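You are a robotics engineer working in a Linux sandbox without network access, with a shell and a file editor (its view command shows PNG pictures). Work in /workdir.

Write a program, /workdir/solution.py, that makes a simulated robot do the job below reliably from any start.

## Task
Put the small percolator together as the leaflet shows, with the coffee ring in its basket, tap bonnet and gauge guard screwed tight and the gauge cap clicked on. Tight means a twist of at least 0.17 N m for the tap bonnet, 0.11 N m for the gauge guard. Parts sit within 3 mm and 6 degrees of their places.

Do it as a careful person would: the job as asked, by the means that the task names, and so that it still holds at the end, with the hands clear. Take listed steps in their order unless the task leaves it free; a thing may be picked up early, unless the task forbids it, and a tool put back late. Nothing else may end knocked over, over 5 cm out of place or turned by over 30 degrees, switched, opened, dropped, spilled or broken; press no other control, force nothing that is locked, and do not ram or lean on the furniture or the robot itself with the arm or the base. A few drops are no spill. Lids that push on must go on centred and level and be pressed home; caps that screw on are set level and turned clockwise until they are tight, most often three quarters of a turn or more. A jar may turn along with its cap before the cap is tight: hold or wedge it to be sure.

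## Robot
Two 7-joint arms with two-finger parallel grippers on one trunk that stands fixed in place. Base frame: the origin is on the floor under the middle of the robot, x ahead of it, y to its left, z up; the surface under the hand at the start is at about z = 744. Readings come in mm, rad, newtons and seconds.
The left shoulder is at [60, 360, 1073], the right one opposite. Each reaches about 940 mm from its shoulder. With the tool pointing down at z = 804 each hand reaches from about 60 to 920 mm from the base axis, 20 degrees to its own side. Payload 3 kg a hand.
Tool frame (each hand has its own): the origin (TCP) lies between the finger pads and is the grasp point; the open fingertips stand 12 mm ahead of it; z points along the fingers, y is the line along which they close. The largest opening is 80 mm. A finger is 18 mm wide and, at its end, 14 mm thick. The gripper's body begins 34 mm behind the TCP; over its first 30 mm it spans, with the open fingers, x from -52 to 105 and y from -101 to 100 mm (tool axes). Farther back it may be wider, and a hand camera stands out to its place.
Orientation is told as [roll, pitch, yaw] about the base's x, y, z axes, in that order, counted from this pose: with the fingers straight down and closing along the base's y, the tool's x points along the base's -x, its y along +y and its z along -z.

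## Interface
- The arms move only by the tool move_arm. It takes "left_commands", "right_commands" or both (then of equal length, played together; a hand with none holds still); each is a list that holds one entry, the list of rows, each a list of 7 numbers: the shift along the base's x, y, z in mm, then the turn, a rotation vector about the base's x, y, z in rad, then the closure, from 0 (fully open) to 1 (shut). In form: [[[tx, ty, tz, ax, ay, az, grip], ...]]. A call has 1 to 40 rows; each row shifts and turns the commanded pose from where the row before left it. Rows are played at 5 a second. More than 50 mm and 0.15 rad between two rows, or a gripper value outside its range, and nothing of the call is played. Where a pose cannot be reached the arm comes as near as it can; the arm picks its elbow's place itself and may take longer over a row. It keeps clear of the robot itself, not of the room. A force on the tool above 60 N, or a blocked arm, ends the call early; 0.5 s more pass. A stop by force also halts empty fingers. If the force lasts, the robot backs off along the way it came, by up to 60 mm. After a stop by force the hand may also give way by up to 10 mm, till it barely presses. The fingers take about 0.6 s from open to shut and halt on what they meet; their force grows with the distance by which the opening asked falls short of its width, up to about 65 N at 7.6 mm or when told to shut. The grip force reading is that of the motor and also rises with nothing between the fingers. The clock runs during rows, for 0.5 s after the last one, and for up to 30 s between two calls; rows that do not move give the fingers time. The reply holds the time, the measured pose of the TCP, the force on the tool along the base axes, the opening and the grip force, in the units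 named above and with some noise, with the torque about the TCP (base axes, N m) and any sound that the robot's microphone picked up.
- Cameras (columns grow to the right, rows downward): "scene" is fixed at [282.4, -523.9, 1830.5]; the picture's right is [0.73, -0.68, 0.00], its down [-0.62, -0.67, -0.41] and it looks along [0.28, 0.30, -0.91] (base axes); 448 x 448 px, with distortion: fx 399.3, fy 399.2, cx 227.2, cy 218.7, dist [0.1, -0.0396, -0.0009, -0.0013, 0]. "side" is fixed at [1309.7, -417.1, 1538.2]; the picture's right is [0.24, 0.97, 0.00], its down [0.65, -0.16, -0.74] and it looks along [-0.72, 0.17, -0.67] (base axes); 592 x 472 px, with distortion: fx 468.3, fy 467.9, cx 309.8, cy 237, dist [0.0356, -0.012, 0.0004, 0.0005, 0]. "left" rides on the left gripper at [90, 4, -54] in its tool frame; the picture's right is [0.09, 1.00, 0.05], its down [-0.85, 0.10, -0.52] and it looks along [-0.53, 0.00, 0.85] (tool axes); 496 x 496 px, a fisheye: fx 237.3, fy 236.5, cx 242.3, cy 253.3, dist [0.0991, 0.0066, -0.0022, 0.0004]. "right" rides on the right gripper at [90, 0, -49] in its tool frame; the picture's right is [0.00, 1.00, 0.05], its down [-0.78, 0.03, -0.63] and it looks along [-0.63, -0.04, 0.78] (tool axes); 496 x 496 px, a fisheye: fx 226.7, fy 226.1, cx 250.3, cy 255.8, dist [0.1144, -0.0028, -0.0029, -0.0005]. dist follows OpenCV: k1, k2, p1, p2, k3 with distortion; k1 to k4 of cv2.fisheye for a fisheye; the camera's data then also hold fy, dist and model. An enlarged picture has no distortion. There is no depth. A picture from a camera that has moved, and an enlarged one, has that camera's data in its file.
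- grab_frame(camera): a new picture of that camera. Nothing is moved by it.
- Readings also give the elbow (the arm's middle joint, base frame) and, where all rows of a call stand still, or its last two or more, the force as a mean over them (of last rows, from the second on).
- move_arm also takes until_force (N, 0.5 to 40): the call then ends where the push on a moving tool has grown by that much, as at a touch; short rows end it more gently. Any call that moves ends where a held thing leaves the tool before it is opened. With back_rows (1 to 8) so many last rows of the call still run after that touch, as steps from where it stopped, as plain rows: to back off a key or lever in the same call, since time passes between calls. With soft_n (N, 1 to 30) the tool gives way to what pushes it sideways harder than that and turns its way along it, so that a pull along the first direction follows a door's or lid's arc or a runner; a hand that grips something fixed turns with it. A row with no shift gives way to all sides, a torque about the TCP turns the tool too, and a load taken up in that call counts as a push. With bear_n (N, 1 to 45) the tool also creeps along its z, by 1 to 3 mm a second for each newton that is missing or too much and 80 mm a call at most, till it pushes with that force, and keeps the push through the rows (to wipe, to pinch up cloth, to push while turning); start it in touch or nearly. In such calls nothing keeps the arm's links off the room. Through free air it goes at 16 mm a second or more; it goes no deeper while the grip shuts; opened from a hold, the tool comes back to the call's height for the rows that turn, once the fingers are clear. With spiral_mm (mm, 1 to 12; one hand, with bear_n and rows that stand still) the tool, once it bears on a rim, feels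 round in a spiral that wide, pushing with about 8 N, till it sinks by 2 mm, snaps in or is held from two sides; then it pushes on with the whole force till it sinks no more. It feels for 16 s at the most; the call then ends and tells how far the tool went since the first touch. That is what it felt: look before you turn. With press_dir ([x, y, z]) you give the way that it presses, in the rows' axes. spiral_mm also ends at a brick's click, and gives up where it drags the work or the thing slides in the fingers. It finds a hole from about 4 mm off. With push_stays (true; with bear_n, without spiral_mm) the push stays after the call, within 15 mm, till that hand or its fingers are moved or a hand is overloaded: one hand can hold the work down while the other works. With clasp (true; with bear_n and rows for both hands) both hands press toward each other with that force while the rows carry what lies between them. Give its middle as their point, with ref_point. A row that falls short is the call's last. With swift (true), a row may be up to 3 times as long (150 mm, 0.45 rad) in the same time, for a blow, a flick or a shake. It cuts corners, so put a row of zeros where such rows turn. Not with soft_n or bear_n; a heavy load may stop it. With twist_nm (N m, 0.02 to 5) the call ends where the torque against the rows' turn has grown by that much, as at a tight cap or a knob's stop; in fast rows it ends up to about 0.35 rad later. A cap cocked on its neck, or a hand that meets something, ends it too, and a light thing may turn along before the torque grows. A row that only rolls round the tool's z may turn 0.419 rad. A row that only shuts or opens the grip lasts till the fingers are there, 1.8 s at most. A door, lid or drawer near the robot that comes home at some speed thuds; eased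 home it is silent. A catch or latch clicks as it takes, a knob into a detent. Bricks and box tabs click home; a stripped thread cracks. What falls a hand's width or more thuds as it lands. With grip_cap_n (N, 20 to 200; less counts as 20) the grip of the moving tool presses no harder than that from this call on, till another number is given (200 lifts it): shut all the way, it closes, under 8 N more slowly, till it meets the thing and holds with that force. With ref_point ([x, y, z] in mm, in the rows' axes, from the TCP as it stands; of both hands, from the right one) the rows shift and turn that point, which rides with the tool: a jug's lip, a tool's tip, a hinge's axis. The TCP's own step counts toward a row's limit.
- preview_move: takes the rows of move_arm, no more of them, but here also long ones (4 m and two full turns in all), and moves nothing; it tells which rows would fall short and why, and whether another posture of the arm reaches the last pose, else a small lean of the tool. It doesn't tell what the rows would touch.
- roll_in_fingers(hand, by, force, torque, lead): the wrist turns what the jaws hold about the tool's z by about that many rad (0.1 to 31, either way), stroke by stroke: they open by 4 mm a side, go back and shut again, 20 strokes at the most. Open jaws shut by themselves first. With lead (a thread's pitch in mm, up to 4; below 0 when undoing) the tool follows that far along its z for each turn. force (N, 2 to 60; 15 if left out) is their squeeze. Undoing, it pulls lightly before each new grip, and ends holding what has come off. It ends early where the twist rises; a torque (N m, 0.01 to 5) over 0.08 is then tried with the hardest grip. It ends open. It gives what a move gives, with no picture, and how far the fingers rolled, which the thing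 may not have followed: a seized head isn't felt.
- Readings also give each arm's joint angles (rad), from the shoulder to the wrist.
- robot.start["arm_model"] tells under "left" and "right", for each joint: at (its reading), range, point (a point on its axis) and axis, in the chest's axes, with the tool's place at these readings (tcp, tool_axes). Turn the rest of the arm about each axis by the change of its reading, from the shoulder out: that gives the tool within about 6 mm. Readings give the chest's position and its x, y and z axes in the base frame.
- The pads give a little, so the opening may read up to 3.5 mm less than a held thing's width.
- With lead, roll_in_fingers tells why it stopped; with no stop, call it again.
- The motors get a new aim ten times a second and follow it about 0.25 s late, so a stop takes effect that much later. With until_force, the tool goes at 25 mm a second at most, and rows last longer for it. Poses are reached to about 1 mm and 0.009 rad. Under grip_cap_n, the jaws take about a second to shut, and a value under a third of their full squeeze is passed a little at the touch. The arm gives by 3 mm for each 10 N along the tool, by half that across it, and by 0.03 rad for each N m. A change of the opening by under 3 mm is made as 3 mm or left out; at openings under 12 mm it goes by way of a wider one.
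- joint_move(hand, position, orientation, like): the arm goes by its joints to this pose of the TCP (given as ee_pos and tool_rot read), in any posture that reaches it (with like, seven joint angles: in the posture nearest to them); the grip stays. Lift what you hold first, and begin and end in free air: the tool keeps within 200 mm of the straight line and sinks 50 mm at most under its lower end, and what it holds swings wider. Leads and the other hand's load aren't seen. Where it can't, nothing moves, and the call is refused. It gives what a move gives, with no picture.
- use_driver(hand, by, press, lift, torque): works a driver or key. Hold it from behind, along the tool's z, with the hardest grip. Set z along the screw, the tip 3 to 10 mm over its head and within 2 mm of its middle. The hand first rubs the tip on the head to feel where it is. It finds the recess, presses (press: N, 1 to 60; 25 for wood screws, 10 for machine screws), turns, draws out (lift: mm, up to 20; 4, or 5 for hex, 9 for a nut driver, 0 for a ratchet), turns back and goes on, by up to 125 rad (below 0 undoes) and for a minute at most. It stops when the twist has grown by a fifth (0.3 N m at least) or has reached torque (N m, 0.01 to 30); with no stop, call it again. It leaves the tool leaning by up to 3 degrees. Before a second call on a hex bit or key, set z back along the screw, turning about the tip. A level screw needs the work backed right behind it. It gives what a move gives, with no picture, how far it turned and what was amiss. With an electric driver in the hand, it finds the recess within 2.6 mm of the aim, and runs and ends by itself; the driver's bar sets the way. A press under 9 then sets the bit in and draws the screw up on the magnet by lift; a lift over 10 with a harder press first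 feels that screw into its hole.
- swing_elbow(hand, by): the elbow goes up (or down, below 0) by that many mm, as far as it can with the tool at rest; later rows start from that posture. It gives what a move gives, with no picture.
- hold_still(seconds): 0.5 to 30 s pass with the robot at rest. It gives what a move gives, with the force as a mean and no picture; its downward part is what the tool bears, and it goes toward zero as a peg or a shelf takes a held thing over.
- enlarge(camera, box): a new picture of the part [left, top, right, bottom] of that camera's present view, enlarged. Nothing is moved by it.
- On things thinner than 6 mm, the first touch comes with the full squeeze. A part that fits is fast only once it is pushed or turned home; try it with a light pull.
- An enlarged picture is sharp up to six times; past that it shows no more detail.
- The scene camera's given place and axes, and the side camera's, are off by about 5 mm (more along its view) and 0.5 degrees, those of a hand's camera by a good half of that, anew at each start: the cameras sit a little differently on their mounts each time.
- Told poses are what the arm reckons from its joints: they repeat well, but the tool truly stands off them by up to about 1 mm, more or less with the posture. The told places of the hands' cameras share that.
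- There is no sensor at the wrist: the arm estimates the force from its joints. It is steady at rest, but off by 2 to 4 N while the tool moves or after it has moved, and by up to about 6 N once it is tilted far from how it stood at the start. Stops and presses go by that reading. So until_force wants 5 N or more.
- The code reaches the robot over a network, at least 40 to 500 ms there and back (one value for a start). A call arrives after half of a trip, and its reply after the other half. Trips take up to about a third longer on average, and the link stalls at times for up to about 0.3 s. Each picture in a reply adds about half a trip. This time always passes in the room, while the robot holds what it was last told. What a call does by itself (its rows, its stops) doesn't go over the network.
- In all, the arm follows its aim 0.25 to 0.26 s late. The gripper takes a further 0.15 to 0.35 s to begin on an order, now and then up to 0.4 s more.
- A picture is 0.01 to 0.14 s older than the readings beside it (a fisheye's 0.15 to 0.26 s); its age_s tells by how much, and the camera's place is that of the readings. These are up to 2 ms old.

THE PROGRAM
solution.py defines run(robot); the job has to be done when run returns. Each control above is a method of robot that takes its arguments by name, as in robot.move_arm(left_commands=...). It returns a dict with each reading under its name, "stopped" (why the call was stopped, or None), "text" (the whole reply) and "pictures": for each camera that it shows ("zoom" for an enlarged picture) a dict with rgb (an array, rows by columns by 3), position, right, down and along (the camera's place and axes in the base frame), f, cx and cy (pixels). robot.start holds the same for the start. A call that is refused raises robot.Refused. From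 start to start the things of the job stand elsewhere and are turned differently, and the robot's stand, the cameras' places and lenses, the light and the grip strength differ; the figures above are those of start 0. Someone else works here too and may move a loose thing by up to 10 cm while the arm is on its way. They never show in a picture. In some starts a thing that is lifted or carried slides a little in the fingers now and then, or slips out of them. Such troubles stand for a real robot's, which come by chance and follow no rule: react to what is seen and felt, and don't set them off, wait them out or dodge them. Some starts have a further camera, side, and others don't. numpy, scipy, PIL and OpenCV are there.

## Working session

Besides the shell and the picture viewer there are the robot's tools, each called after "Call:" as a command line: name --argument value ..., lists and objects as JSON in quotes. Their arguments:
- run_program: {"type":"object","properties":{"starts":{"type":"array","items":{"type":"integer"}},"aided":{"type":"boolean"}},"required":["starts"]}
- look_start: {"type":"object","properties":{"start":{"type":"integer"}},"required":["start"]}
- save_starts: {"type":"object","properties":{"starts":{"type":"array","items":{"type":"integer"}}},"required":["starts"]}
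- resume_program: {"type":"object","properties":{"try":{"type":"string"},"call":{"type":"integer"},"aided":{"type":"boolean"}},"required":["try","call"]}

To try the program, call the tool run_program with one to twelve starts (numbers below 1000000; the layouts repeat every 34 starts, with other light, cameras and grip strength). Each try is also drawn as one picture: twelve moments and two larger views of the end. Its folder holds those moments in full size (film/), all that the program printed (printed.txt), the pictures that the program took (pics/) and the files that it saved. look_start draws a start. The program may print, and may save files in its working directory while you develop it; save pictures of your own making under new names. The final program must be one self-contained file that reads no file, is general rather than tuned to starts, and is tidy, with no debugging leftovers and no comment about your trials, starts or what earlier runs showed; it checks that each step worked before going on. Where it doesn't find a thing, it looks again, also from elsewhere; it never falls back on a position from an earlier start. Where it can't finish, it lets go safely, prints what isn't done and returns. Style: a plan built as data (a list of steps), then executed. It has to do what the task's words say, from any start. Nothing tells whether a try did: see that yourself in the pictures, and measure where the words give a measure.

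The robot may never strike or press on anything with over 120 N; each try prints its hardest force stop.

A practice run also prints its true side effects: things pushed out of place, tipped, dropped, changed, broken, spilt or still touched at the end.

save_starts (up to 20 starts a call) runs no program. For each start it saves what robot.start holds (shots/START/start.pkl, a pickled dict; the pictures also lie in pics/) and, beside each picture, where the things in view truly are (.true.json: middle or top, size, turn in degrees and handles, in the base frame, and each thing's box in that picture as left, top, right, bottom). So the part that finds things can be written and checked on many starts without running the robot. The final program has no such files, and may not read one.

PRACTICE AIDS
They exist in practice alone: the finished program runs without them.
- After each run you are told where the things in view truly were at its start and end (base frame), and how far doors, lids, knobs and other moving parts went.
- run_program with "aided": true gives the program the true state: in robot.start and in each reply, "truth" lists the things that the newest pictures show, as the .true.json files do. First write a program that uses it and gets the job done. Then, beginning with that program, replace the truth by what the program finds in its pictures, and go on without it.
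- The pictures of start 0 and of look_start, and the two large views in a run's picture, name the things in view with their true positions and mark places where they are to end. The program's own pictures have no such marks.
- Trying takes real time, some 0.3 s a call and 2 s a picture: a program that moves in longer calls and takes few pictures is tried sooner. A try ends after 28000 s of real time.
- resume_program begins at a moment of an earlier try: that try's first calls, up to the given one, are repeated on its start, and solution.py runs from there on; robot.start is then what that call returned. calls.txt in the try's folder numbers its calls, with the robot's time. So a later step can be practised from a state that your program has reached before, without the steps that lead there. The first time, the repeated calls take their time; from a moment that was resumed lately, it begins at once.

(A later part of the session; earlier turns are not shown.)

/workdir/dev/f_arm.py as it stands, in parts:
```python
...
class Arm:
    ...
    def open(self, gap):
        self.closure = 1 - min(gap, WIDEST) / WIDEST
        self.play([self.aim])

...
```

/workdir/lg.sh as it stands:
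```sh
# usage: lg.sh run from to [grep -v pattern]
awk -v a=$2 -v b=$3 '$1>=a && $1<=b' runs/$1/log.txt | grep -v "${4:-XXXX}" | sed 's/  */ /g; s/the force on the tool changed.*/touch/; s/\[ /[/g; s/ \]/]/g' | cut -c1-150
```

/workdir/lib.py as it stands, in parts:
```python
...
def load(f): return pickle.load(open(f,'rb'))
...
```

```bash
cd /workdir && sed -n 250,305p dev/j_job.py; grep -n "STEP" runs/065_start153/log.txt | tail -3; awk '/STEP fit gauge cap/,0' runs/065_start153/log.txt | grep -v "refine\|suspect\|examine\|travel\|tray" | cut -c1-220 | head -70
```

```text
        try:
            with suppress(Trouble):
                for hold in self.planner.holds(hand)([*map(stance_of, poses)])[:6]:
                    self.park(other)
                    way = self.way(other, other.stance, hold)
                    if way and apart(bulk(other.chain, way), bulk(hand.chain, [hand.stance])).min() > 40:
                        D.log("  HOLD", other.side, np.degrees(hold.angles), apart(bulk(other.chain, way), bulk(hand.chain, [hand.stance])).min())  #D
                        other.open(0)
                        other.follow(way)
                        other.shift(-18 * UP, 1.3, until_force=TOUCH)
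                        other.bear(36, push_stays=True)
                        D.log("  holds", other.pose.p - hold.p, other.reading("ft_force"))  #D
                        held = other.reading("ft_force")[2] > 25
                        break
            yield held
        finally:
            if way:
                other.shift(50 * UP, 5)
                self.park(other)

    def seat(self, hand, seen=None):
        """Lets go of a part that has found its way in, and brings it home if it takes a push.

        A rubber part that was seen to lean is righted first."""
        part, pose = hand.part, hand.pose @ hand.held
        if part.soft:
            with self.pot_held(hand, [hand.aim]) as held:
                hand.shut(FIRM_GRIP)
                if seen:
                    hand.go(Pose(seen.out(PIVOT), turn(np.cross(pose.axis, UP))) @ hand.aim.shifted(-pose.out(PIVOT)), 0.7)
                self.press(hand) if held else self.twist_in(hand)
        self.let_go(hand)
        if part.push and not part.soft:
            self.press_top(hand, part)

    def insert(self, hand):
        part = hand.part
        for peck in ((0, 0), (-1.1, 0), (1.1, 0), (0, -0.9), (0, 0.9), (-2.2, 0), (2.2, 0)):
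            mouth, floor = self.line_up(hand)
            height = self.lower(hand, upright(mouth, hand.stance.yaw).out(vec(*peck, 0)), floor)
            if height < part.inside:
                return self.seat(hand)
            D.log("  BLOCKED", height)  #D
            hand.shift((part.entry + HOVER - height) * UP, 6)
        raise Trouble(f"the {part.name} did not go in")

    def inspect(self, hand, part, height):
        """Looks from where the hand is, and in doubt from higher up, whether the part sits at this height."""
        scene, shape, views = self.scene, part.shape, []
        doubt = (3 if part.slack > 3 else 0.6,) * 2 + (0.6 if part.flats else 2.5,)
        for rise in (0, 45):
            if rise:
                hand.shift(rise * UP)
            cloud = scene.seat(part, height).out(np.r_[shape.cloud, circle(22, -40), circle(22, part.entry - height)])
            views += [hand.zoom(cloud)] + ([hand.frame()] if part.seat is AXIS else [])
            scene.note(part.name, scene.seat(part, height))
424: 455  913 STEP screw gauge guard 0.11
497: 549 1114 STEP fit sight tube
519: 571 1155 STEP fit gauge cap
 571 1155 STEP fit gauge cap
 571 1155  plan right direct [-0.  0.  0.] [15.  0. -0.] 3.66
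 578 1165  plan right direct [0. 0. 0.] [15.  0. -0.] 0.4
 580 1171     at gauge cap m 0.97 s 0.84 d [0. 0. 0.] lean 0.0 err [-0.4 -0.4 -0.3] #265
 581 1174   shut gap 28.3 miss [ 0.04 -0.71  0.  ]
 582 1174     held gauge cap m 0.89 s 0.83 d [ 0.4 -0.  -0.2] lean 0.1 err [-0.  -0.  -0.5] #266
 585 1181     held gauge cap m 0.87 s 1.00 d [-0.  -0.1  0. ] lean 0.4 err [ 0.2 -0.2 -0.8] #267
 587 1181     pot percolator m 0.58 s 0.37 d [-0.4  0.5 -0.6] lean 0.0 err [-1.6 -0.2  0. ] #268
 589 1185     held gauge cap m 0.76 s 1.00 d [ 0.  0. -0.] lean 0.4 err [-0.1  0.3 -0.1] #269
 589 1185     pot percolator m 0.52 s 0.07 d [ 0.5  0.3 -0.6] lean 0.0 err [-1.1  0.1 -0.6] #270
 589 1185     onto gauge guard m 0.74 s 0.73 d [ 0.2 -0.2 -0.2] lean 0.6 err [-0.3 -0.5  0.4] #271
 590 1191   lowered to 200.52 floor 197.0 off [0.69 0.52] F [0.1 1.1 4.4]
 591 1191     held gauge cap m 0.86 s 1.00 d [-0. -0.  0.] lean 0.1 err [-0.  -0.5 -0.3] #272
 591 1191    TRUE [  0.87  -0.4  199.  ] tilt 0 yaw -91.0 pot [ 739.48 -182.99  741.  ] -92.0
 594 1196     trails 0.92 gauge cap m 0.14 s 0.86 d [ 2.1  8.1 -0.8] lean 6.0 err [ 2.2  8.1 34.2] #273
 596 1203    > move_arm stopped in row 12 (right hand): the force on the tool changed by as much as was asked; the commanded pose now lies on the row's line, as far along as the tool got
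 597 1206   pressed 18 short 0.8 -0.3 0.2 F [-7.1 -0.9 17.2]
 598 1208   pressed 32 short 0.7 -0.2 0.3 F [-12.2  -1.8  31.7]
 599 1211   pressed 45 short 0.7 0.0 0.2 F [-16.7  -2.8  46.1]
 601 1216   pressed 51 short 0.7 0.0 0.3 F [-16.5  -4.   52. ]
 605 1222     inspect gauge cap m 0.90 s 1.00 d [-1.   0.2 -0.1] lean 0.1 err [ 0.2 -0.5 -0.2] #274
 605 1222   off [ 0.99 -0.13 -0.05] 0.08
 605 1222    TRUE [  0.87  -0.4  199.  ] tilt 0 yaw -91.0 pot [ 739.48 -182.99  741.  ] -92.0
 605 1222   NOT SEATED
 605 1222  plan right direct [15.  0.  0.] [15. -0. -0.] 0.4
 609 1226  plan right direct [15.  0.  0.] [15. -0. -0.] 0.27
 611 1230     at gauge cap m 0.93 s 1.00 d [-0.   0.   0.1] lean 0.1 err [ 0.  -0.5 -0.1] #277
 612 1234   shut gap 28.3 miss [ 0.73  0.01 -0.  ]
 615 1237     trails 0.91 gauge cap m 0.14 s 0.87 d [ 2.1  8.3 -0.4] lean 3.2 err [ 1.9  8.  35.7] #278
 617 1245    > move_arm stopped in row 14 (right hand): the force on the tool changed by as much as was asked; the commanded pose now lies on the row's line, as far along as the tool got
 618 1248   pressed 18 short 0.6 -0.5 0.1 F [-5.3 -2.4 19.3]
 619 1250   pressed 32 short 0.5 -0.4 0.2 F [-9.7 -3.2 32.3]
 620 1253   pressed 45 short 0.7 0.0 -0.0 F [-14.1  -4.1  45. ]
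 622 1258   pressed 51 short 0.6 0.1 -0.2 F [-16.1  -4.3  50.8]
 626 1263     inspect gauge cap m 0.90 s 1.00 d [-1.1  0.  -0.4] lean 0.1 err [ 0.  -0.6 -0.5] #279
 626 1263   off [ 1.14 -0.   -0.14] 0.11
 626 1263    TRUE [  0.87  -0.4  199.  ] tilt 0 yaw -90.0 pot [ 739.48 -182.99  741.  ] -92.0
 626 1263   NOT SEATED
 626 1263  plan right direct [15.  0.  0.] [15.  0. -0.] 0.44
 630 1268  plan right direct [15.  0.  0.] [15.  0. -0.] 0.31
 632 1273     at gauge cap m 0.91 s 1.00 d [-0.2  0.   0.4] lean 0.1 err [-0.1 -0.5 -0. ] #282
 633 1276   shut gap 28.3 miss [ 0.27 -0.22  0.  ]
 636 1280     trails 0.91 gauge cap m 0.10 s 0.85 d [ 0.4  7.6 -1.2] lean 2.7 err [ 0.2  7.7 35.8] #283
 638 1287    > move_arm stopped in row 13 (right hand): the force on the tool changed by as much as was asked; the commanded pose now lies on the row's line, as far along as the tool got
 639 1290   pressed 18 short 0.6 -0.8 0.5 F [-1.6  1.3 17.1]
 640 1292   pressed 32 short 0.6 -0.7 0.5 F [-6.3  0.4 31.9]
 641 1295   pressed 45 short 0.5 -0.5 0.4 F [-11.1  -0.8  45. ]
 643 1300   pressed 51 short 0.4 -0.4 0.1 F [-13.5  -1.3  52.2]
 647 1305     inspect gauge cap m 0.91 s 1.00 d [-0.9  0.2 -0.1] lean 0.1 err [ 0.3 -0.4 -0.2] #284
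 647 1305   off [ 0.9  -0.17 -0.04] 0.08
 647 1305    TRUE [  0.87  -0.4  199.  ] tilt 0 yaw -90.0 pot [ 739.48 -182.99  741.  ] -92.0
 647 1305   NOT SEATED
 647 1305  plan right direct [15.  0.  0.] [15.  0. -0.] 0.38
 651 1310  plan right direct [15.  0.  0.] [15.  0. -0.] 0.28
 653 1314     at gauge cap m 0.92 s 1.00 d [ 0.1  0.  -0.2] lean 0.1 err [ 0.2 -0.5 -0.3] #287
 654 1318   shut gap 28.3 miss [ 0.51  0.14 -0.  ]
 657 1321     trails 0.92 gauge cap m 0.10 s 0.99 d [ 1.5 -5.8  0.2] lean 0.7 err [ 1.6 -6.3 36.4] #288
 659 1329    > move_arm stopped in row 13 (right hand): the force on the tool changed by as much as was asked; the commanded pose now lies on the row's line, as far along as the tool got
 660 1331   pressed 18 short 0.6 -0.5 0.5 F [-7.9 -1.5 19.1]
 661 1334   pressed 32 short 0.5 -0.5 0.6 F [-9.9 -2.7 31.3]
 662 1337   pressed 45 short 0.5 -0.3 0.6 F [-14.3  -3.1  45.5]
 664 1341   pressed 51 short 0.5 -0.2 0.6 F [-16.5  -4.   51.4]
 668 1347     inspect gauge cap m 0.90 s 1.00 d [-0.8  0.1 -0.4] lean 0.1 err [-0.6  0.4 -0.5] #289
 668 1347   off [ 0.79 -0.04 -0.15] 0.09
 668 1347    TRUE [ -0.16   0.57 199.  ] tilt 0 yaw -91.0 pot [ 739.48 -182.99  741.  ] -92.0
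 668 1347   NOT SEATED
 668 1347  plan right direct [15.  0.  0.] [15.  0. -0.] 0.42
 672 1352  plan right direct [15.  0.  0.] [15.  0. -0.] 0.27
 674 1357     at gauge cap m 0.87 s 1.00 d [-0.4  0.   0.8] lean 0.1 err [-0.9  0.6  0.3] #292
 675 1360   shut gap 28.3 miss [0.06 0.29 0.  ]
```

```bash
cd /workdir && for r in 148 149 150 151 152 154 155; do echo == $r; awk '/STEP fit gauge cap/,0' runs/065_start$r/log.txt | grep "lowered\|TRUE\|pressed\|click\|> " | cut -c1-200; done; echo; grep -n -i "click\|sound\|heard" runs/065_start153/log.txt | cut -c1-250; grep -n -i "click" dev/*.py | grep -v "^dev/x" | cut -c1-220
```

```text
== 148
 613 1220    > move_arm stopped in row 21 (right hand): the force on the tool changed by as much as was asked; the commanded pose now lies on the row's line, as far along as the tool got
 613 1220   lowered to 199.95 floor 197.0 off [0.42 0.59] F [-0.1  1.   0.1]
 614 1220    TRUE [  1.87   0.44 200.  ] tilt 0 yaw -46.0 pot [ 723.84 -106.56  733.  ] -47.0
 619 1232    > move_arm stopped in row 13 (right hand): the force on the tool changed by as much as was asked; the commanded pose now lies on the row's line, as far along as the tool got
 620 1234    > move_arm None heard: snap
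 620 1234   pressed 18 short 0.3 1.0 0.9 F [-6.5 -0.9 17.5]
 624 1240    TRUE [  1.87   0.44 199.  ] tilt 0 yaw -46.0 pot [ 723.84 -106.56  733.  ] -47.0
== 149
 646 1149   lowered to 199.39 floor 197.0 off [ 0.76 -0.35] F [ 3.  -1.4  0.9]
 647 1149    TRUE [  1.17   0.32 201.  ] tilt 0 yaw 101.0 pot [ 662.23 -121.14  736.  ] -113.0
 652 1159    > move_arm stopped in row 12 (right hand): the force on the tool changed by as much as was asked; the commanded pose now lies on the row's line, as far along as the tool got heard: snap
 653 1162   pressed 18 short 0.9 1.9 -0.3 F [-3.4 -3.2 18.2]
 657 1167    TRUE [  1.17   0.32 201.  ] tilt 0 yaw 101.0 pot [ 662.23 -121.14  736.  ] -113.0
== 150
 633 1140    > move_arm stopped in row 20 (right hand): the force on the tool changed by as much as was asked; the commanded pose now lies on the row's line, as far along as the tool got
 633 1140   lowered to 200.48 floor 197.0 off [ 0.11 -0.43] F [0.9 0.6 2.3]
 634 1140    TRUE [  1.2   -0.25 201.  ] tilt 0 yaw -4.0 pot [627.15  15.76 742.  ] -37.0
 639 1150    > move_arm stopped in row 11 (right hand): the force on the tool changed by as much as was asked; the commanded pose now lies on the row's line, as far along as the tool got
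 640 1153    > move_arm None heard: snap
 640 1153   pressed 18 short -0.0 0.4 0.1 F [-2.  -0.1 18. ]
 644 1158    TRUE [  1.2   -0.25 199.  ] tilt 0 yaw -4.0 pot [627.15  15.76 742.  ] -37.0
== 151
 576 1163   lowered to 199.93 floor 197.0 off [0.24 0.06] F [0.  0.4 4.1]
 577 1163    TRUE [  1.33   0.19 200.  ] tilt 0 yaw -2.0 pot [785.53  22.38 738.  ] -75.0
 582 1174    > move_arm stopped in row 11 (right hand): the force on the tool changed by as much as was asked; the commanded pose now lies on the row's line, as far along as the tool got
 583 1177    > move_arm None heard: snap
 583 1177   pressed 18 short 0.2 1.0 0.6 F [-3.1 -2.1 17.6]
 587 1183    TRUE [  1.33   0.19 199.  ] tilt 0 yaw -2.0 pot [785.53  22.38 738.  ] -75.0
== 152
 684 1254    > move_arm stopped in row 20 (right hand): the force on the tool changed by as much as was asked; the commanded pose now lies on the row's line, as far along as the tool got
 684 1254   lowered to 201.33 floor 197.0 off [0.23 0.1 ] F [-2.1  0.  -0.8]
 685 1254    TRUE [  0.21   0.4  201.  ] tilt 0 yaw -89.0 pot [600.29 -84.47 743.  ] -97.0
 690 1264    > move_arm stopped in row 13 (right hand): the force on the tool changed by as much as was asked; the commanded pose now lies on the row's line, as far along as the tool got
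 691 1266   pressed 18 short 1.3 1.3 0.6 F [-5.5 -0.3 18. ]
 692 1269    > move_arm None heard: snap
 692 1269   pressed 32 short 0.3 0.9 0.6 F [-8.8 -1.5 31.7]
 696 1274    TRUE [  1.2    0.52 200.  ] tilt 0 yaw -89.0 pot [600.29 -84.47 743.  ] -97.0
== 154
 636 1092    > move_arm stopped in row 21 (right hand): the force on the tool changed by as much as was asked; the commanded pose now lies on the row's line, as far along as the tool got
 636 1092   lowered to 200.37 floor 197.0 off [0.51 0.17] F [ 0.2 -0.6  1.9]
 637 1092    TRUE [  0.03  -0.08 201.  ] tilt 0 yaw -162.0 pot [ 634.94 -106.15  747.  ] -141.0
 642 1102    > move_arm stopped in row 14 (right hand): the force on the tool changed by as much as was asked; the commanded pose now lies on the row's line, as far along as the tool got
 643 1104   pressed 18 short 0.8 1.4 -0.1 F [-4.9 -2.7 17.6]
 644 1107    > move_arm None heard: snap
 644 1107   pressed 32 short -0.4 1.1 -0.1 F [-8.8 -4.9 32.5]
 648 1112    TRUE [  0.03  -0.08 199.  ] tilt 0 yaw -162.0 pot [ 634.94 -106.15  747.  ] -141.0
== 155
 643 1069    > move_arm stopped in row 21 (right hand): the force on the tool changed by as much as was asked; the commanded pose now lies on the row's line, as far along as the tool got
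 643 1069   lowered to 200.32 floor 197.0 off [ 0.08 -0.  ] F [ 0.1  1.3 -0.2]
 644 1069    TRUE [  1.4   -0.46 200.  ] tilt 0 yaw -76.0 pot [ 696.11 -192.81  733.  ] -108.0
 649 1079    > move_arm stopped in row 13 (right hand): the force on the tool changed by as much as was asked; the commanded pose now lies on the row's line, as far along as the tool got
 650 1081   pressed 18 short 1.2 1.1 0.7 F [-3.6 -0.6 18.2]
 651 1084    > move_arm None heard: snap
 651 1084   pressed 32 short 0.3 1.0 0.3 F [-7.9 -1.9 31.5]
 655 1088    TRUE [  0.14   0.18 199.  ] tilt 0 yaw -76.0 pot [ 696.11 -192.81  733.  ] -108.0

dev/c_parts.py:16:    click: bool = False  # and clicks then
dev/c_parts.py:45:    Part("gauge cap", 1, 29.5, 7, GAUGE, "gauge guard", 217.1, 210.5, 199.5, push=True, click=True, slack=8))}
dev/f_arm.py:11:        self.closure, self.clicked = 1 - min(self.gap, WIDEST) / WIDEST, False
dev/f_arm.py:48:        self.clicked |= bool(re.search("heard:.*(snap|click)", reply["text"]))
dev/g_exp.py:28:    Step("gauge cap", GAUGE, 217.5, 201, 2, 30, 7, over=("sight tube", "gauge guard"), finish="click"),
dev/h_exp.py:76:        if step.finish in ("press", "click"):
dev/j_job.py:231:        """Presses on a part's top with the shut fingertips, harder and harder unless it clicks; in a grip it would slide."""
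dev/j_job.py:237:        for force in (18, 32, 45) + (51,) * part.click:
dev/j_job.py:240:            if hand.clicked:
dev/j_job.py:351:            hand.clicked = False
dev/j_job.py:368:                        any(hand.clicked for hand in self.hands) if part.click
```

```bash
cd /workdir && cat dev/z_debug.py | cut -c1-240; ls runs/065_start153; grep -n -i "click" runs/065_start153/calls.txt | head
```

```text
import pickle, traceback
np.set_printoptions(suppress=True)
TRUE = {"pump stem": "pump stem", "stem spring": "stem spring", "basket": "coffee basket", "coffee ring": "coffee filter ring",
        "spreader plate": "spreader plate", "lid": "percolator lid", "seat cup": "tap seat cup", "tap spring": "tap spring",
        "bonnet": "tap bonnet", "gauge guard": "gauge guard", "sight tube": "sight tube", "gauge cap": "gauge cap"}
def world_of(T):
    W = {}
    for n, m in TRUE.items():
        if m in T:
            t = T[m]
            R = turn(rad(t["yaw"]) * UP) @ turn(vec(0, rad(t["tilt"]) * (t["tilt"] > 25), 0))
            W[n] = Pose(vec(*t["centre"]) - R[:, 2] * t["size"][2] / 2, R)
    if "small percolator" in T:
        t = T["small percolator"]; a = rad(t["yaw"])
        W["percolator"] = upright((t["centre"][0] - 28.5 * sin(a), t["centre"][1] + 28.5 * cos(a), t["foot_top_z"][0]), a - pi / 2)
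    for n in TRAYS:
        if n in T: W[n] = upright((*T[n]["centre"][:2], T[n]["foot_top_z"][0]), rad(T[n]["yaw"] + 90))
    return W
def flat(p): return None if p is None else (p.p, p.R)
class Debug:
    def __init__(s): s.lines, s.T, s.time, s.calls, s.views, s.fits, s.last, s.raw = [], {}, 0.0, 0, {}, [], None, {}
    def wrap(s, robot):
        s.states = {}
        class Proxy:
            start, Refused = robot.start, robot.Refused
            def __getattr__(_, name):
                def call(**k):
                    r = getattr(robot, name)(**k); s.calls += 1; s.last = r
                    s.time = r.get("time", s.time)
                    if r.get("pictures"): s.T.update({t["name"]: t for t in r.get("truth") or []})
                    return r
                return call
        s.T.update({t["name"]: t for t in robot.start.get("truth") or []})
        return Proxy()
    def log(s, *a):
        line = "%4d %4.0f " % (s.calls, s.time) + " ".join(str(np.round(x, 2)) if isinstance(x, (np.ndarray, float)) else str(x) for x in a)
        with open("log.txt", "a") as f: f.write(" ".join(line.split("\n")) + "\n")
    def dump(s, job, step):
        st = {k: v for k, v in job.robot.start.items() if k in ("arm_model", "chest axes", "chest position")}
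        st["pictures"] = {h.side: {k: v for k, v in job.robot.start["pictures"][h.side].items() if k != "rgb"} for h in job.hands}
        sc = job.scene
        s.states[step[:2]] = (s.calls, st, sc.table, {k: flat(v) for k, v in sc.poses.items()}, list(sc.seated),
                              [(flat(h.bracket), flat(h.mount), flat(h.aim), h.closure, {k: v for k, v in h.reply.items() if k.startswith(h.side) or k == "stopped"}) for h in job.hands])
    def acted(s, arm, control, k):
        r = arm.reply; heard = [l for l in r["text"].split("\n") if l.startswith("heard")]
        if r["stopped"] or heard: s.log("   >", control, str(r["stopped"])[:300], *heard)
    def shot(s, hand, view):
        pic = list(s.last["pictures"].values())[0]; view.id = s.calls
        s.views[view.id] = ({k: v for k, v in pic.items() if k != "rgb"}, flat(hand.mount), round(hand.gap), flat(view.tool), s.last.get("truth"), len(s.views) + 1)
    def fit(s, tag, name, fit, guess, tool=None, at=None):
        W = world_of(s.T); at = SHAPES[name].height / 2 * UP if at is None else at
        R = np.eye(3) if tool is None else turn(stance_of(tool).yaw * UP)
        err = "err %s" % np.round((fit.pose.out(at) - W[name].out(at)) @ R, 1) if name in W else ""
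        s.log("   ", tag, name, "m %.2f s %.2f" % (fit.match, fit.sight), "d", np.round((fit.pose.out(at) - guess.out(at)) @ R, 1), "lean %.1f" % np.degrees(fit.pose.lean), err, "#%d" % len(s.fits))
        s.fits.append((tag, name, s.raw.get(id(fit), (None, None))[1], flat(fit.pose), fit.match)); s.raw.clear()
    def truly(s, part):
        W = world_of(s.T)
        if part.name in W and POT in W:
            t = s.T[TRUE[part.name]]; s.log("   TRUE", W[POT].into(W[part.name].p) - part.seat, "tilt", t["tilt"], "yaw", t["yaw"], "pot", W[POT].p, s.T["small percolator"]["yaw"])
    def scene(s, scene):
        W = world_of(s.T); s.log("SCENE table", scene.table, *["%s %s" % (n, np.round(p.p - W[n].p, 1) if n in W else np.round(p.p)) for n, p in scene.poses.items()])
D = Debug()
NAMES = {id(v): k for k, v in SHAPES.items()}
_solve = Fitting.solve
def solve(self, reach):
    fit = _solve(self, reach)
    D.raw[id(fit)] = fit, (flat(self.about @ self.within), [(getattr(v, "id", None), [(NAMES[id(a)], flat(b)) for a, b in v.covers[1:]]) for v in self.views], self.doubt,
                      [(NAMES[id(a)], flat(b)) for a, b in self.things], flat(self.about), reach)
    return fit
Fitting.solve = solve
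_run = run
def run(robot):
    try: _run(robot)
    except Exception: print(traceback.format_exc()[-900:]); D.log(traceback.format_exc())
    D.log("END"); pickle.dump((D.views, D.fits), open("debug.pkl", "wb")); pickle.dump(D.states, open("states.pkl", "wb"))
calls.txt
debug.pkl
film
film.png
log.txt
pics
printed.txt
solution.py
states.pkl
```

```bash
cd /workdir && sed -n 585,597p runs/065_start153/calls.txt | cut -c1-300; cat rs.sh; sed -n 1,125p dev/f_arm.py
```

```text
585 1181.9 s enlarge
586 1182.7 s grab_frame
587 1183.4 s enlarge
588 1185.1 s move_arm
589 1185.8 s enlarge
590 1191.4 s move_arm
591 1192.0 s enlarge
592 1194.1 s move_arm
593 1195.8 s move_arm
594 1196.5 s enlarge
595 1199.6 s move_arm
596 1203.0 s move_arm
597 1205.8 s move_arm
# usage: rs.sh run action part count extra.py
python3 rs.py "$1" "$2" "$3" $4; [ -n "$5" ] && cat dev/$5 >> solution.py; true
# ---------------------------------------------------------------- the hands

LIGHT_GRIP, GRIP, FIRM_GRIP, TOUCH = 20, 25, 55, 6.5  # N
GIVE = 0.58  # the arm gives by so many mm for each N


class Arm:
    def __init__(self, robot, side):
        self.robot, self.side, self.reply = robot, side, robot.start
        self.chain, self.aim, self.settled = Chain(robot.start, side), self.pose, True
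        self.closure, self.clicked = 1 - min(self.gap, WIDEST) / WIDEST, False

    def reading(self, name):
        return np.array(self.reply[f"{self.side}_{name}"], float)

    @property
    def pose(self):
        axes = Rotation.from_euler("xyz", self.reading("tool_rot")).as_matrix() @ TOOL_DOWN
        return Pose(self.reading("ee_pos"), axes)

    @property
    def stance(self):
        return stance_of(self.aim)

    @property
    def joints(self):
        return self.reading("joint angles")[None]

    @property
    def wound(self):
        """Whether the shoulder has swung over or the wrist has flipped."""
        q = self.joints[0]
        return abs(q[2]) > 1.3 or q[5] < 0 and abs(q[4]) > 1.5

    @property
    def gap(self):
        return float(self.reading("finger_gap"))

    def offset(self, stance):
        """How far the hand is from being right over or under this stance, turns counted in."""
        return norm((stance.p - self.aim.p)[:2]) + 100 * norm((stance.pose.R - self.aim.R).ravel())

    def ask(self, control, **arguments):
        try:
            reply = getattr(self.robot, control)(**arguments)
        except self.robot.Refused as refusal:
            raise Trouble(f"{control} was refused: {refusal}") from None
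        self.clicked |= bool(re.search("heard:.*(snap|click)", reply["text"]))
        return reply

    def act(self, control, **arguments):
        self.reply, self.settled = self.ask(control, **arguments), False
        D.acted(self, control, arguments)  #D

    def play(self, poses, **options):
        """Goes through the poses, a row each; tells why it stopped early, or None."""
        for first in range(0, len(poses), 40):
            chunk = poses[first:first + 40]
            rows = [[*map(float, b.p - a.p), *map(float, rotvec(b.R @ a.R.T)), self.closure]
                    for a, b in zip([self.aim] + chunk, chunk)]
            self.act("move_arm", **{f"{self.side}_commands": [rows]}, **options)
            now, moved = self.pose, norm(chunk[-1].p - self.aim.p) > 5
            miss, free = norm(now.p - chunk[-1].p), moved and norm(self.reading("ft_force")) < TOUCH
            # Rows add up, so the aim is drawn to where the hand comes to rest in free air.
            self.aim = now if self.reply["stopped"] or miss > 15 else between(chunk[-1], now, free * np.clip(miss / 4, 0.35, 1))
            if self.reply["stopped"]:
                return self.reply["stopped"]
        return None

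    def go(self, goal, step=35, **options):
        return self.play(line(self.aim, goal, step), **options)

    def shift(self, shift, step=35, **options):
        return self.go(self.aim.shifted(shift), step, **options)

    def follow(self, stances):
        """Travels along a route, and raises the elbow whenever it has sunk aside."""
        poses = [self.aim]
        for stance in stances:
            poses += line(poses[-1], stance.pose, 42)
        poses = poses[1:]
        while poses:
            if len(poses) > 4 and abs(self.joints[0, 2]) > 0.3:
                self.act("swing_elbow", hand=self.side, by=150)
            q, count = self.joints, 0
            while count < len(poses) and (count < 4 or abs(q[0, 2]) < 0.55):
                q, _ = self.chain.solve(poses[count].p[None], poses[count].R[None], q, 3)
                count += 1
            stop = self.play(poses[:count])
            if stop or norm(self.pose.p - poses[count - 1].p) > 10:
                raise Trouble(f"the {self.side} arm was held up on its way ({stop})")
            poses = poses[count:]

    def climb(self, height):
        """Raises the hand by shoulder and elbow alone, as the wrist may stand at its limits; tells how far it falls short."""
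        for _ in range(10):
            if height - self.aim.p[2] > 10:
                at, _, points, axes = (each[0] for each in self.chain.forward(self.joints))
                levers = np.cross(axes[:4], at - points[:4])
                turns = levers @ np.linalg.solve(levers.T @ levers + 900 * np.eye(3), min(40, height - self.aim.p[2]) * UP)
                self.go(Pose(self.aim.p + turns @ levers, turn(turns @ axes[:4]) @ self.aim.R))
        return height - self.aim.p[2]

    def repose(self, stance):
        """Goes by the joints to the usual posture for an upright stance."""
        like = self.chain.posture(stance.p[None], stance.angles[None])[0][0]
        self.act("joint_move", hand=self.side, position=stance.p.tolist(), orientation=[0, 0, float(stance.yaw)], like=like.tolist())
        D.log("  REPOSED", self.side, self.joints, self.pose.p - stance.p)  #D
        self.aim = self.pose

    def bear(self, force, **options):
        """Presses straight down with this force."""
        self.play([self.aim] * 9, bear_n=min(force, 45), press_dir=[0, 0, -1], **options)
        if not self.reply["stopped"]:
            self.aim = self.aim.shifted((self.pose.p[2] - GIVE * self.reading("ft_force")[2] - self.aim.p[2]) * UP)
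            if force > 45:
                self.shift(GIVE * (45 - force) * UP, 1)

    def open(self, gap):
        self.closure = 1 - min(gap, WIDEST) / WIDEST
        self.play([self.aim])

    def shut(self, force, then=()):
        self.closure = 1.0
        self.play([self.aim, *then], grip_cap_n=max(force, LIGHT_GRIP))
```

```bash
cd /workdir && cat > solution.py <<'EOF'
import numpy as np
def brief(r, tag):
    t = [(x["name"], x["centre"], {k: v for k, v in x.items() if k not in ("name", "centre", "size", "box", "foot_top_z", "boxes")}) for x in r.get("truth") or [] if x["name"] in ("gauge cap",)]
    print(tag, r.get("right_ee_pos"), r.get("right_ft_force"), r.get("right_finger_gap"), r.get("stopped"), [l for l in r["text"].split("\n") if "heard" in l or "sound" in l], t)
def run(robot):
    brief(robot.start, "start")
    for k in range(9):
        r = robot.move_arm(right_commands=[[[0, 0, -1.5 if k else -1.5, 0, 0, 0, 1]] * (12 if k == 0 else 1) + [[0, 0, 0, 0, 0, 0, 1]] * 3])
        brief(r, k)
        if k > 1: brief(robot.grab_frame(camera="right"), "pic")
    for k in range(8):
        r = robot.move_arm(right_commands=[[[0, 0, 1.5, 0, 0, 0, 1]] + [[0, 0, 0, 0, 0, 0, 1]] * 3])
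        brief(r, "up")
    brief(robot.grab_frame(camera="right"), "pic")
EOF
```

```text
(no output)
```

Call:
resume_program --try "065_start153" --call 588 --aided true

```text
start 153: the program ran to its end; ended at 1223 s after 25 calls; force stops 0; side effects: pc cap is still touched; picture: runs/066_start153/film.png
truly, at the start (base frame, mm): pump stem middle [738.0, 148.0, 820.0], turned 48.0 degrees; stem spring middle [667.0, 106.0, 753.0], turned 72.0 degrees; coffee basket middle [661.0, 231.0, 769.0], turned -77.0 degrees; coffee filter ring middle [632.0, -411.0, 754.0], turned 44.0 degrees; spreader plate middle [559.0, 126.0, 753.0], turned -115.0 degrees; percolator lid middle [764.0, -483.0, 768.0], turned 125.0 degrees; tap seat cup middle [551.0, 302.0, 764.0], turned -116.0 degrees; tap spring middle [519.0, 310.0, 752.0], turned 135.0 degrees; sight tube middle [717.0, -376.0, 808.0], turned 138.0 degrees; tap bonnet middle [553.0, 231.0, 761.0], turned -2.0 degrees; gauge guard middle [793.0, -332.0, 807.0], turned -152.0 degrees; gauge cap middle [598.0, -530.0, 757.0], turned -106.0 degrees; basket tray middle [619.0, 186.0, 747.0], turned -88.0 degrees; small percolator middle [713.0, -179.0, 853.0], turned -95.0 degrees
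truly, at the end (base frame, mm): pump stem middle [738.0, -183.0, 878.0], turned 51.0 degrees; stem spring middle [738.0, -183.0, 882.0], turned 75.0 degrees; coffee basket middle [739.0, -183.0, 914.0], turned -89.0 degrees; coffee filter ring middle [739.0, -184.0, 901.0], turned -29.0 degrees; spreader plate middle [738.0, -183.0, 940.0], turned -112.0 degrees; percolator lid middle [737.0, -183.0, 981.0], turned 129.0 degrees; tap seat cup middle [609.0, -179.0, 834.0], turned -146.0 degrees; tap spring middle [609.0, -179.0, 838.0], turned -146.0 degrees; sight tube middle [658.0, -272.0, 894.0], turned 138.0 degrees; tap bonnet middle [609.0, -179.0, 858.0], turned 153.0 degrees; gauge guard middle [659.0, -271.0, 885.0], turned -167.0 degrees; gauge cap middle [659.0, -271.0, 960.0], turned -91.0 degrees; small percolator middle [711.0, -182.0, 853.0], turned -92.0 degrees; lid tray middle [711.0, -465.0, 753.0], turned -85.0 degrees

pic None None None None [] [('gauge cap', [659.0, -272.0, 957.0], {'yaw': -91.0, 'tilt': 0})]
3 [658.3, -271.8, 962.3] [-2.0, 0.2, 0.3] 28.3 None [] [('gauge cap', [659.0, -272.0, 956.0], {'yaw': -91.0, 'tilt': 0})]
pic None None None None [] [('gauge cap', [659.0, -272.0, 956.0], {'yaw': -91.0, 'tilt': 0})]
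4 [658.7, -271.6, 959.9] [-1.5, -0.2, 1.2] 28.3 None [] [('gauge cap', [659.0, -272.0, 954.0], {'yaw': -91.0, 'tilt': 0})]
pic None None None None [] [('gauge cap', [659.0, -272.0, 954.0], {'yaw': -91.0, 'tilt': 0})]
5 [658.7, -271.6, 959.5] [-0.8, -0.2, 2.9] 28.3 None [] [('gauge cap', [659.0, -272.0, 953.0], {'yaw': -91.0, 'tilt': 0})]
pic None None None None [] [('gauge cap', [659.0, -272.0, 953.0], {'yaw': -91.0, 'tilt': 0})]
6 [658.6, -271.4, 959.4] [-1.0, -0.3, 5.2] 28.3 None [] [('gauge cap', [659.0, -272.0, 953.0], {'yaw': -91.0, 'tilt': 0})]
pic None None None None [] [('gauge cap', [659.0, -272.0, 953.0], {'yaw': -91.0, 'tilt': 0})]
7 [658.8, -271.4, 958.3] [-1.5, 0.5, 6.3] 28.3 None ['heard: snap'] [('gauge cap', [659.0, -271.0, 952.0], {'yaw': -91.0, 'tilt': 0})]
pic None None None None [] [('gauge cap', [659.0, -271.0, 952.0], {'yaw': -91.0, 'tilt': 0})]
8 [658.7, -271.5, 958.3] [-1.4, 1.3, 9.5] 28.3 None [] [('gauge cap', [659.0, -271.0, 952.0], {'yaw': -91.0, 'tilt': 0})]
pic None None None None [] [('gauge cap', [659.0, -271.0, 952.0], {'yaw': -91.0, 'tilt': 0})]
up [658.8, -271.3, 958.3] [-1.8, 0.4, 7.9] 28.3 None [] [('gauge cap', [659.0, -271.0, 952.0], {'yaw': -91.0, 'tilt': 0})]
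up [658.6, -271.6, 958.3] [0.8, 2.6, 4.3] 28.3 None [] [('gauge cap', [659.0, -271.0, 952.0], {'yaw': -91.0, 'tilt': 0})]
up [658.7, -271.4, 958.3] [-0.1, 1.3, 1.8] 28.3 None [] [('gauge cap', [659.0, -271.0, 952.0], {'yaw': -91.0, 'tilt': 0})]
up [658.7, -271.4, 958.4] [-0.1, 1.2, -3.8] 28.3 None [] [('gauge cap', [659.0, -271.0, 952.0], {'yaw': -91.0, 'tilt': 0})]
up [658.6, -271.6, 958.4] [1.2, 2.8, -6.3] 28.3 None [] [('gauge cap', [659.0, -271.0, 952.0], {'yaw': -91.0, 'tilt': 0})]
up [658.5, -271.3, 963.4] [-1.0, 0.8, -0.2] 28.3 None ['heard: pop'] [('gauge cap', [659.0, -271.0, 957.0], {'yaw': -91.0, 'tilt': 0})]
up [658.5, -271.5, 964.4] [-1.0, 1.1, -0.2] 28.3 None [] [('gauge cap', [659.0, -271.0, 958.0], {'yaw': -91.0, 'tilt': 0})]
up [658.5, -271.6, 966.4] [-1.2, 1.2, -0.3] 28.3 None [] [('gauge cap', [659.0, -272.0, 960.0], {'yaw': -91.0, 'tilt': 0})]
pic None None None None [] [('gauge cap', [659.0, -272.0, 960.0], {'yaw': -91.0, 'tilt': 0})]
```

```bash
cd /workdir && cat > tr.py <<'EOF'
import pickle, sys
import numpy as np
for run in sys.argv[1:]:
    views, fits = pickle.load(open(run + "/debug.pkl", "rb"))
    last = None
    print(run)
    for k, v in views.items():
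        T = {t["name"]: t for t in v[4] or []}
        row = tuple(str((T[n]["centre"], T[n]["yaw"], T[n]["tilt"])) if n in T else None for n in ("coffee basket", "coffee filter ring", "pump stem"))
        if row != last and row[1] and row[0]: print(k, *row); last = row
EOF
python3 tr.py runs/065_start155 | tail -32; grep STEP runs/065_start155/log.txt
```

```text
183 ([704.0, -191.0, 906.0], -120.0, 0) ([607.0, -471.0, 746.0], -17.0, 0) ([704.0, -191.0, 870.0], 96.0, 0)
185 ([704.0, -191.0, 906.0], -120.0, 0) ([606.0, -471.0, 746.0], -16.0, 0) ([704.0, -191.0, 870.0], 96.0, 0)
189 ([704.0, -191.0, 906.0], -120.0, 0) ([651.0, -161.0, 1004.0], -16.0, 1) ([704.0, -191.0, 870.0], 96.0, 0)
193 ([704.0, -191.0, 906.0], -120.0, 0) ([704.0, -191.0, 959.0], -46.0, 1) ([704.0, -191.0, 870.0], 96.0, 0)
195 ([704.0, -191.0, 906.0], -120.0, 0) ([703.0, -192.0, 950.0], -46.0, 1) ([704.0, -191.0, 870.0], 96.0, 0)
198 ([704.0, -191.0, 906.0], -120.0, 0) ([702.0, -193.0, 894.0], -46.0, 0) ([704.0, -191.0, 870.0], 96.0, 0)
230 ([704.0, -191.0, 906.0], -120.0, 0) ([702.0, -193.0, 894.0], -46.0, 0) ([705.0, -191.0, 870.0], 96.0, 0)
233 ([703.0, -192.0, 906.0], -118.0, 0) ([710.0, -192.0, 894.0], -54.0, 0) ([703.0, -192.0, 870.0], 97.0, 0)
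257 ([702.0, -191.0, 906.0], -118.0, 0) ([710.0, -191.0, 894.0], -55.0, 0) ([702.0, -190.0, 870.0], 97.0, 0)
304 ([703.0, -190.0, 906.0], -117.0, 0) ([710.0, -191.0, 894.0], -54.0, 0) ([703.0, -190.0, 870.0], 97.0, 0)
358 ([703.0, -190.0, 906.0], -118.0, 0) ([710.0, -190.0, 894.0], -55.0, 0) ([703.0, -190.0, 870.0], 97.0, 0)
373 ([702.0, -190.0, 906.0], -117.0, 0) ([710.0, -191.0, 894.0], -54.0, 0) ([702.0, -190.0, 870.0], 98.0, 0)
380 ([702.0, -190.0, 906.0], -117.0, 0) ([709.0, -191.0, 894.0], -54.0, 0) ([702.0, -190.0, 870.0], 98.0, 0)
390 ([701.0, -190.0, 906.0], -116.0, 0) ([708.0, -190.0, 894.0], -53.0, 0) ([701.0, -190.0, 870.0], 98.0, 0)
396 ([701.0, -190.0, 906.0], -116.0, 0) ([708.0, -190.0, 894.0], -53.0, 0) ([701.0, -190.0, 870.0], 99.0, 0)
403 ([700.0, -190.0, 906.0], -115.0, 0) ([707.0, -190.0, 894.0], -52.0, 0) ([700.0, -190.0, 870.0], 99.0, 0)
410 ([700.0, -190.0, 906.0], -115.0, 0) ([707.0, -190.0, 894.0], -52.0, 0) ([700.0, -190.0, 870.0], 100.0, 0)
417 ([699.0, -190.0, 906.0], -114.0, 0) ([706.0, -190.0, 894.0], -51.0, 0) ([699.0, -190.0, 870.0], 101.0, 0)
427 ([698.0, -190.0, 906.0], -114.0, 0) ([706.0, -190.0, 894.0], -51.0, 0) ([698.0, -190.0, 870.0], 101.0, 0)
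437 ([698.0, -190.0, 906.0], -114.0, 0) ([705.0, -190.0, 894.0], -51.0, 0) ([697.0, -190.0, 870.0], 101.0, 0)
444 ([697.0, -190.0, 906.0], -113.0, 0) ([704.0, -190.0, 894.0], -50.0, 0) ([697.0, -190.0, 870.0], 102.0, 0)
477 ([697.0, -190.0, 906.0], -113.0, 0) ([705.0, -190.0, 894.0], -50.0, 0) ([697.0, -190.0, 870.0], 102.0, 0)
510 ([697.0, -190.0, 906.0], -113.0, 0) ([705.0, -190.0, 894.0], -50.0, 0) ([697.0, -190.0, 870.0], 101.0, 0)
522 ([697.0, -191.0, 906.0], -113.0, 0) ([704.0, -191.0, 894.0], -50.0, 0) ([697.0, -190.0, 870.0], 102.0, 0)
534 ([697.0, -191.0, 906.0], -113.0, 0) ([704.0, -191.0, 894.0], -50.0, 0) ([697.0, -191.0, 870.0], 102.0, 0)
546 ([697.0, -191.0, 906.0], -113.0, 0) ([704.0, -191.0, 894.0], -50.0, 0) ([696.0, -191.0, 870.0], 101.0, 0)
558 ([696.0, -191.0, 906.0], -113.0, 0) ([704.0, -191.0, 894.0], -50.0, 0) ([696.0, -191.0, 870.0], 101.0, 0)
570 ([696.0, -192.0, 906.0], -113.0, 0) ([703.0, -192.0, 894.0], -50.0, 0) ([696.0, -192.0, 870.0], 101.0, 0)
577 ([696.0, -192.0, 906.0], -114.0, 0) ([703.0, -192.0, 894.0], -51.0, 0) ([695.0, -192.0, 870.0], 101.0, 0)
593 ([696.0, -192.0, 906.0], -114.0, 0) ([703.0, -192.0, 894.0], -51.0, 0) ([695.0, -192.0, 870.0], 100.0, 0)
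598 ([695.0, -192.0, 906.0], -114.0, 0) ([703.0, -192.0, 894.0], -51.0, 0) ([695.0, -192.0, 870.0], 100.0, 0)
655 ([696.0, -192.0, 906.0], -114.0, 0) ([703.0, -192.0, 894.0], -51.0, 0) ([695.0, -192.0, 870.0], 100.0, 0)
   0    0 STEP survey
  52   62 STEP fit pump stem
  79  109 STEP fit stem spring
 137  226 STEP fit basket
 161  264 STEP fit coffee ring
 200  316 STEP slide coffee ring
 208  334 STEP fit spreader plate
 235  371 STEP fit lid
 267  422 STEP fit seat cup
 305  500 STEP plumb seat cup
 307  504 STEP fit tap spring
 336  544 STEP fit bonnet
 362  580 STEP screw bonnet 0.17
 487  800 STEP fit gauge guard
 514  841 STEP screw gauge guard 0.11
 603 1007 STEP fit sight tube
 625 1040 STEP fit gauge cap
```

```bash
cd /workdir && sh lg.sh runs/065_start155 200 236 "refine\|suspect\|examine\|travel\|tray" | cut -c1-200; cat dev/c_parts.py; grep -n "spreader\|basket\|ring" dev/c_things.py | cut -c1-260
```

```text
@dataclass(frozen=True)
class Part:
    """How a part is handled. Heights are those of its foot over the pot's foot."""
    name: str
    tray: int            # the tray at which it is sought first
    width: float         # its width between the fingers
    bite: float          # how far over its foot the fingertips hold it
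    seat: np.ndarray     # its axis in the pot's frame
    onto: str            # the thing on which it is centred
    entry: float         # where it meets that thing
    inside: float        # once it is this low, it has found its way in
    home: float          # where it ends
    drop: float = 2.0    # how far over its home it may be let go where the hand has no room
    thread: float = 0.0  # how far it sinks as it is screwed on
    push: bool = False   # it has to be pressed home
    click: bool = False  # and clicks then
    soft: bool = False   # it is of rubber: the fingers press it flat, and it slides home when twisted
    tippy: bool = False  # it lies on its side as readily as it stands
    aside: float = 0.0   # how far off its axis it is held
    slack: float = 2.8   # how far off its place it can be found when it is in
    flats: int = 0       # how many flats its wall has
    play: float = 16.0   # by how much the fingers open wider to take it

    @property
    def shape(self):
        return SHAPES[self.name]

    @property
    def rest(self):
        return self.home + self.thread


PARTS = {part.name: part for part in (
    Part("pump stem", 0, 10, 135, AXIS, POT, 72, 64.5, 62, drop=10),
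    Part("stem spring", 0, 17.7, 3, AXIS, "pump stem", 211.7, 200, 133, drop=62, play=11),
    Part("basket", 0, 18, 36, AXIS, "pump stem", 211.7, 185, 149.5, drop=30),
    Part("coffee ring", 1, 34.5, 3.6, AXIS, "basket", 211.7, 216, 151, drop=66, aside=31.7, slack=9.5, flats=12, play=13),
    Part("spreader plate", 0, 27, 6, AXIS, "basket", 211.7, 195, 192),
    Part("lid", 1, 32.6, 31, AXIS, POT, 223.2, 222.2, 217.5, push=True),
    Part("seat cup", 0, 8, 28, TAP, POT, 97.4, 95, 74, push=True, soft=True),
    Part("tap spring", 0, 14.8, 2.5, TAP, "seat cup", 111.8, 107, 90, drop=13, play=11),
    Part("bonnet", 0, 34.5, 11, TAP, POT, 111.8, 95.3, 89, thread=4.4, tippy=True),
    Part("gauge guard", 1, 21.7, 105, GAUGE, POT, 88.3, 87.9, 82.5, thread=4.5),
    Part("sight tube", 1, 13, 118, GAUGE, "gauge guard", 207.1, 110, 90.5, drop=12),
    Part("gauge cap", 1, 29.5, 7, GAUGE, "gauge guard", 217.1, 210.5, 199.5, push=True, click=True, slack=8))}


11:def spring(radius, height, wire, colour):
43:POT, TRAYS = "percolator", ("basket tray", "lid tray")
55:    "basket tray": tray(holder(90, -85, 20.4, 10.3), holder(-50, 100, 10.2, 10)),
61:    "stem spring": spring(7.93, 15.8, 0.9, "grey"),
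62:    "basket": Shape(
64:    "coffee ring": Shape(
67:    "spreader plate": Shape(
75:    "tap spring": spring(6.62, 13.8, 0.8, "gold"),awk: fatal: cannot open file `runs/runs/065_start155/log.txt' for reading: No such file or directory
```

```bash
cd /workdir; sh lg.sh 065_start155 200 236 "refine\|suspect\|examine\|travel\|tray" | cut -c1-200; sed -n 55,90p dev/c_things.py
```

```text
 200 316 pot percolator m 0.59 s 0.57 d [0.3 0.4 1.7] lean 0.0 err [2.3 0.3 -0.] #105
 200 316 inspect coffee ring m 0.67 s 0.95 d [-1.3 -2.4 -1.3] lean 0.1 err [-0.1 0.2 -2.3] #106
 200 316 off [0.38 2.65 -0.42] 0.12
 200 316 TRUE [2.15 1.67 152.] tilt 0 yaw -46.0 pot [704.61 -192.21 733.] -111.0
 200 316 STEP slide coffee ring
 201 316 STRAY [1.83 1.94] 0.71 [704.0, -191.0, 906.0] [702.0, -193.0, 894.0]
 204 330 brushed 3.5 [-1.02 -0.94 -0.61] [1.6 1.6 -0.2]
 206 331 STRAY [-0.16 -1.38] 0.73 [704.0, -191.0, 906.0] [702.0, -193.0, 894.0]
 208 334 STRAY [1.4 1.26] 0.68 [704.0, -191.0, 906.0] [702.0, -193.0, 894.0]
 208 334 STEP fit spreader plate
 208 334 plan right direct [30. 0. 8.] [30. 0. 8.] 4.15
 217 344 plan right direct [30. 0. 8.] [30. 0. 8.] 0.92
 219 350 at spreader plate m 0.73 s 0.84 d [-0.1 -0.1 0.3] lean 0.0 err [-0.1 -0.2 -0.6] #119
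 220 353 shut gap 26.2 miss [-0.01 -0.21 0.]
 221 353 held spreader plate m 0.76 s 0.92 d [0.3 -0.1 -0.1] lean 0.1 err [0.1 0. -0.3] #120
 224 359 held spreader plate m 0.67 s 0.92 d [-0.1 0. -0.] lean 0.2 err [-0.1 0.2 -0.4] #121
 226 359 pot percolator m 0.68 s 0.13 d [-0.2 -0.9 0.5] lean 0.0 err [-0.5 1.4 0.5] #122
 228 362 held spreader plate m 0.79 s 0.92 d [0.1 -0. -0.] lean 0.2 err [0.3 -0.4 0.1] #123
 228 362 pot percolator m 0.60 s 0.65 d [0.3 -0.1 -0.2] lean 0.0 err [-0.3 1.3 0.3] #124
 228 362 onto basket m 0.69 s 0.60 d [0.3 0.9 -2.] lean 0.3 err [-0.1 -0.2 0.] #125
 229 368 lowered to 191.8 floor 189.5 off [-0.12 1.02] F [0.3 0.5 4.1]
 230 368 held spreader plate m 0.78 s 0.89 d [0.1 0. 0.] lean 0.2 err [-0.2 -0.1 -1.] #126
 230 368 TRUE [1.36 -1.85 192.] tilt 0 yaw 170.0 pot [704.61 -192.21 733.] -111.0
 233 371 trails 0.81 spreader plate m 0.14 s 0.93 d [-10.4 0.8 1.1] lean 7.3 err [-8.4 1.4 27.8] #127
 235 371 pot percolator m 0.55 s 0.74 d [-0.6 -0.4 -0.3] lean 0.0 err [-0.8 0.9 0.] #128
 235 371 inspect spreader plate m 0.80 s 0.96 d [-1.2 0.7 -0.9] lean 0.3 err [0.2 -0.1 -0.9] #129
 235 371 off [1.38 -0.24 -0.31] 0.28
 235 371 TRUE [2.87 -0.2 192.] tilt 0 yaw 170.0 pot [704.61 -192.21 733.] -111.0
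 235 371 STEP fit lid
 235 371 plan right direct [-0. 0. 0.] [0. 0. -0.] 3.62
    "basket tray": tray(holder(90, -85, 20.4, 10.3), holder(-50, 100, 10.2, 10)),
    "lid tray": tray(holder(99.5, 99.5, 12.1, 24), holder(29.5, 99.5, 7.6, 24)),
    "leaflet": leaflet(),
    "pump stem": Shape(
        Lathe([(0, 0), (19.4, 0), (19.4, 1.3), (5, 7), (5, 68.6), (9, 68.6), (9, 71), (5, 71), (5, 148.3),
               (3.6, 149.7), (0, 149.7)]), spots=[("grey", along(20 * UP, 140 * UP, 15))], lying=[(96, 0)]),
    "stem spring": spring(7.93, 15.8, 0.9, "grey"),
    "basket": Shape(
        Lathe([(5.4, 0), (66, 0), (66, 41.7), (63.2, 41.7), (63.2, 1.5), (9, 1.5), (9, 47.9), (5.4, 47.9)]), rough=0.3),
    "coffee ring": Shape(
        Lathe([(20, 2), (26, 0), (41, 0), (47, 2.5), (52.4, 8.5), (47.5, 15.3), (41, 18.3), (26, 18.3),
               (20.2, 16.2), (17, 13), (15.3, 9)]), rough=0.4),
    "spreader plate": Shape(
        Lathe([(9.8, 0), (68.2, 0), (68.2, 1.3), (13.5, 1.3), (13.5, 15.3), (9.8, 15.3)]), rough=0.3),
    "lid": Shape(
        Lathe([(0, 0), (81, 0), (81, 7.5), (87.8, 7.5), (87.8, 10.1), (8.5, 25), (8.5, 32.2), (16.3, 32.2),
               (16.3, 44), (14, 46.5), (0, 46.5)]), rough=0.3),
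    "seat cup": Shape(
        Lathe([(0, 0), (6, 0), (9, 3.7), (9, 15.8), (4, 15.8), (4, 36.8), (3.2, 37.8), (0, 37.8)]),
        spots=[("red", circle(7, 12))], lying=FLAT),
    "tap spring": spring(6.62, 13.8, 0.8, "gold"),
    "bonnet": Shape(
        Lathe([(0, 21), (13.5, 21), (13.5, 0), (17.6, 0), (17.6, 9), (17, 9), (17, 24.7), (13, 28.8), (0, 28.8)]),
        Block((-9.5, -3.7, 28.8), (9.5, 3.7, 54.8), sharp="xyz"),
        spots=[("red", circle(2, 47)), ("black", circle(13, 13))], lying=[(92, 0), (103, 90)], spins=5),
    "gauge guard": Shape(
        Lathe([(7.8, 0), (10.85, 0), (10.85, 124.6), (8.7, 124.6), (7.8, 123.6)]),
        spots=[("black", circle(8, 113))], lying=FLAT),
    "sight tube": Shape(
        Lathe([(0, 0), (6.5, 0), (6.5, 125.3), (5.7, 126.6), (0, 126.6)]), spots=[("grey", circle(3, 123))], lying=FLAT),
    "gauge cap": Shape(
        Lathe([(0, 18), (11, 18), (11, 0), (14.85, 0), (14.85, 8.1), (14.75, 8.1), (14.75, 19.7), (12, 23.8), (0, 23.8)]),
        spots=[("grey", circle(7, 22))], lying=FLAT),
}
```

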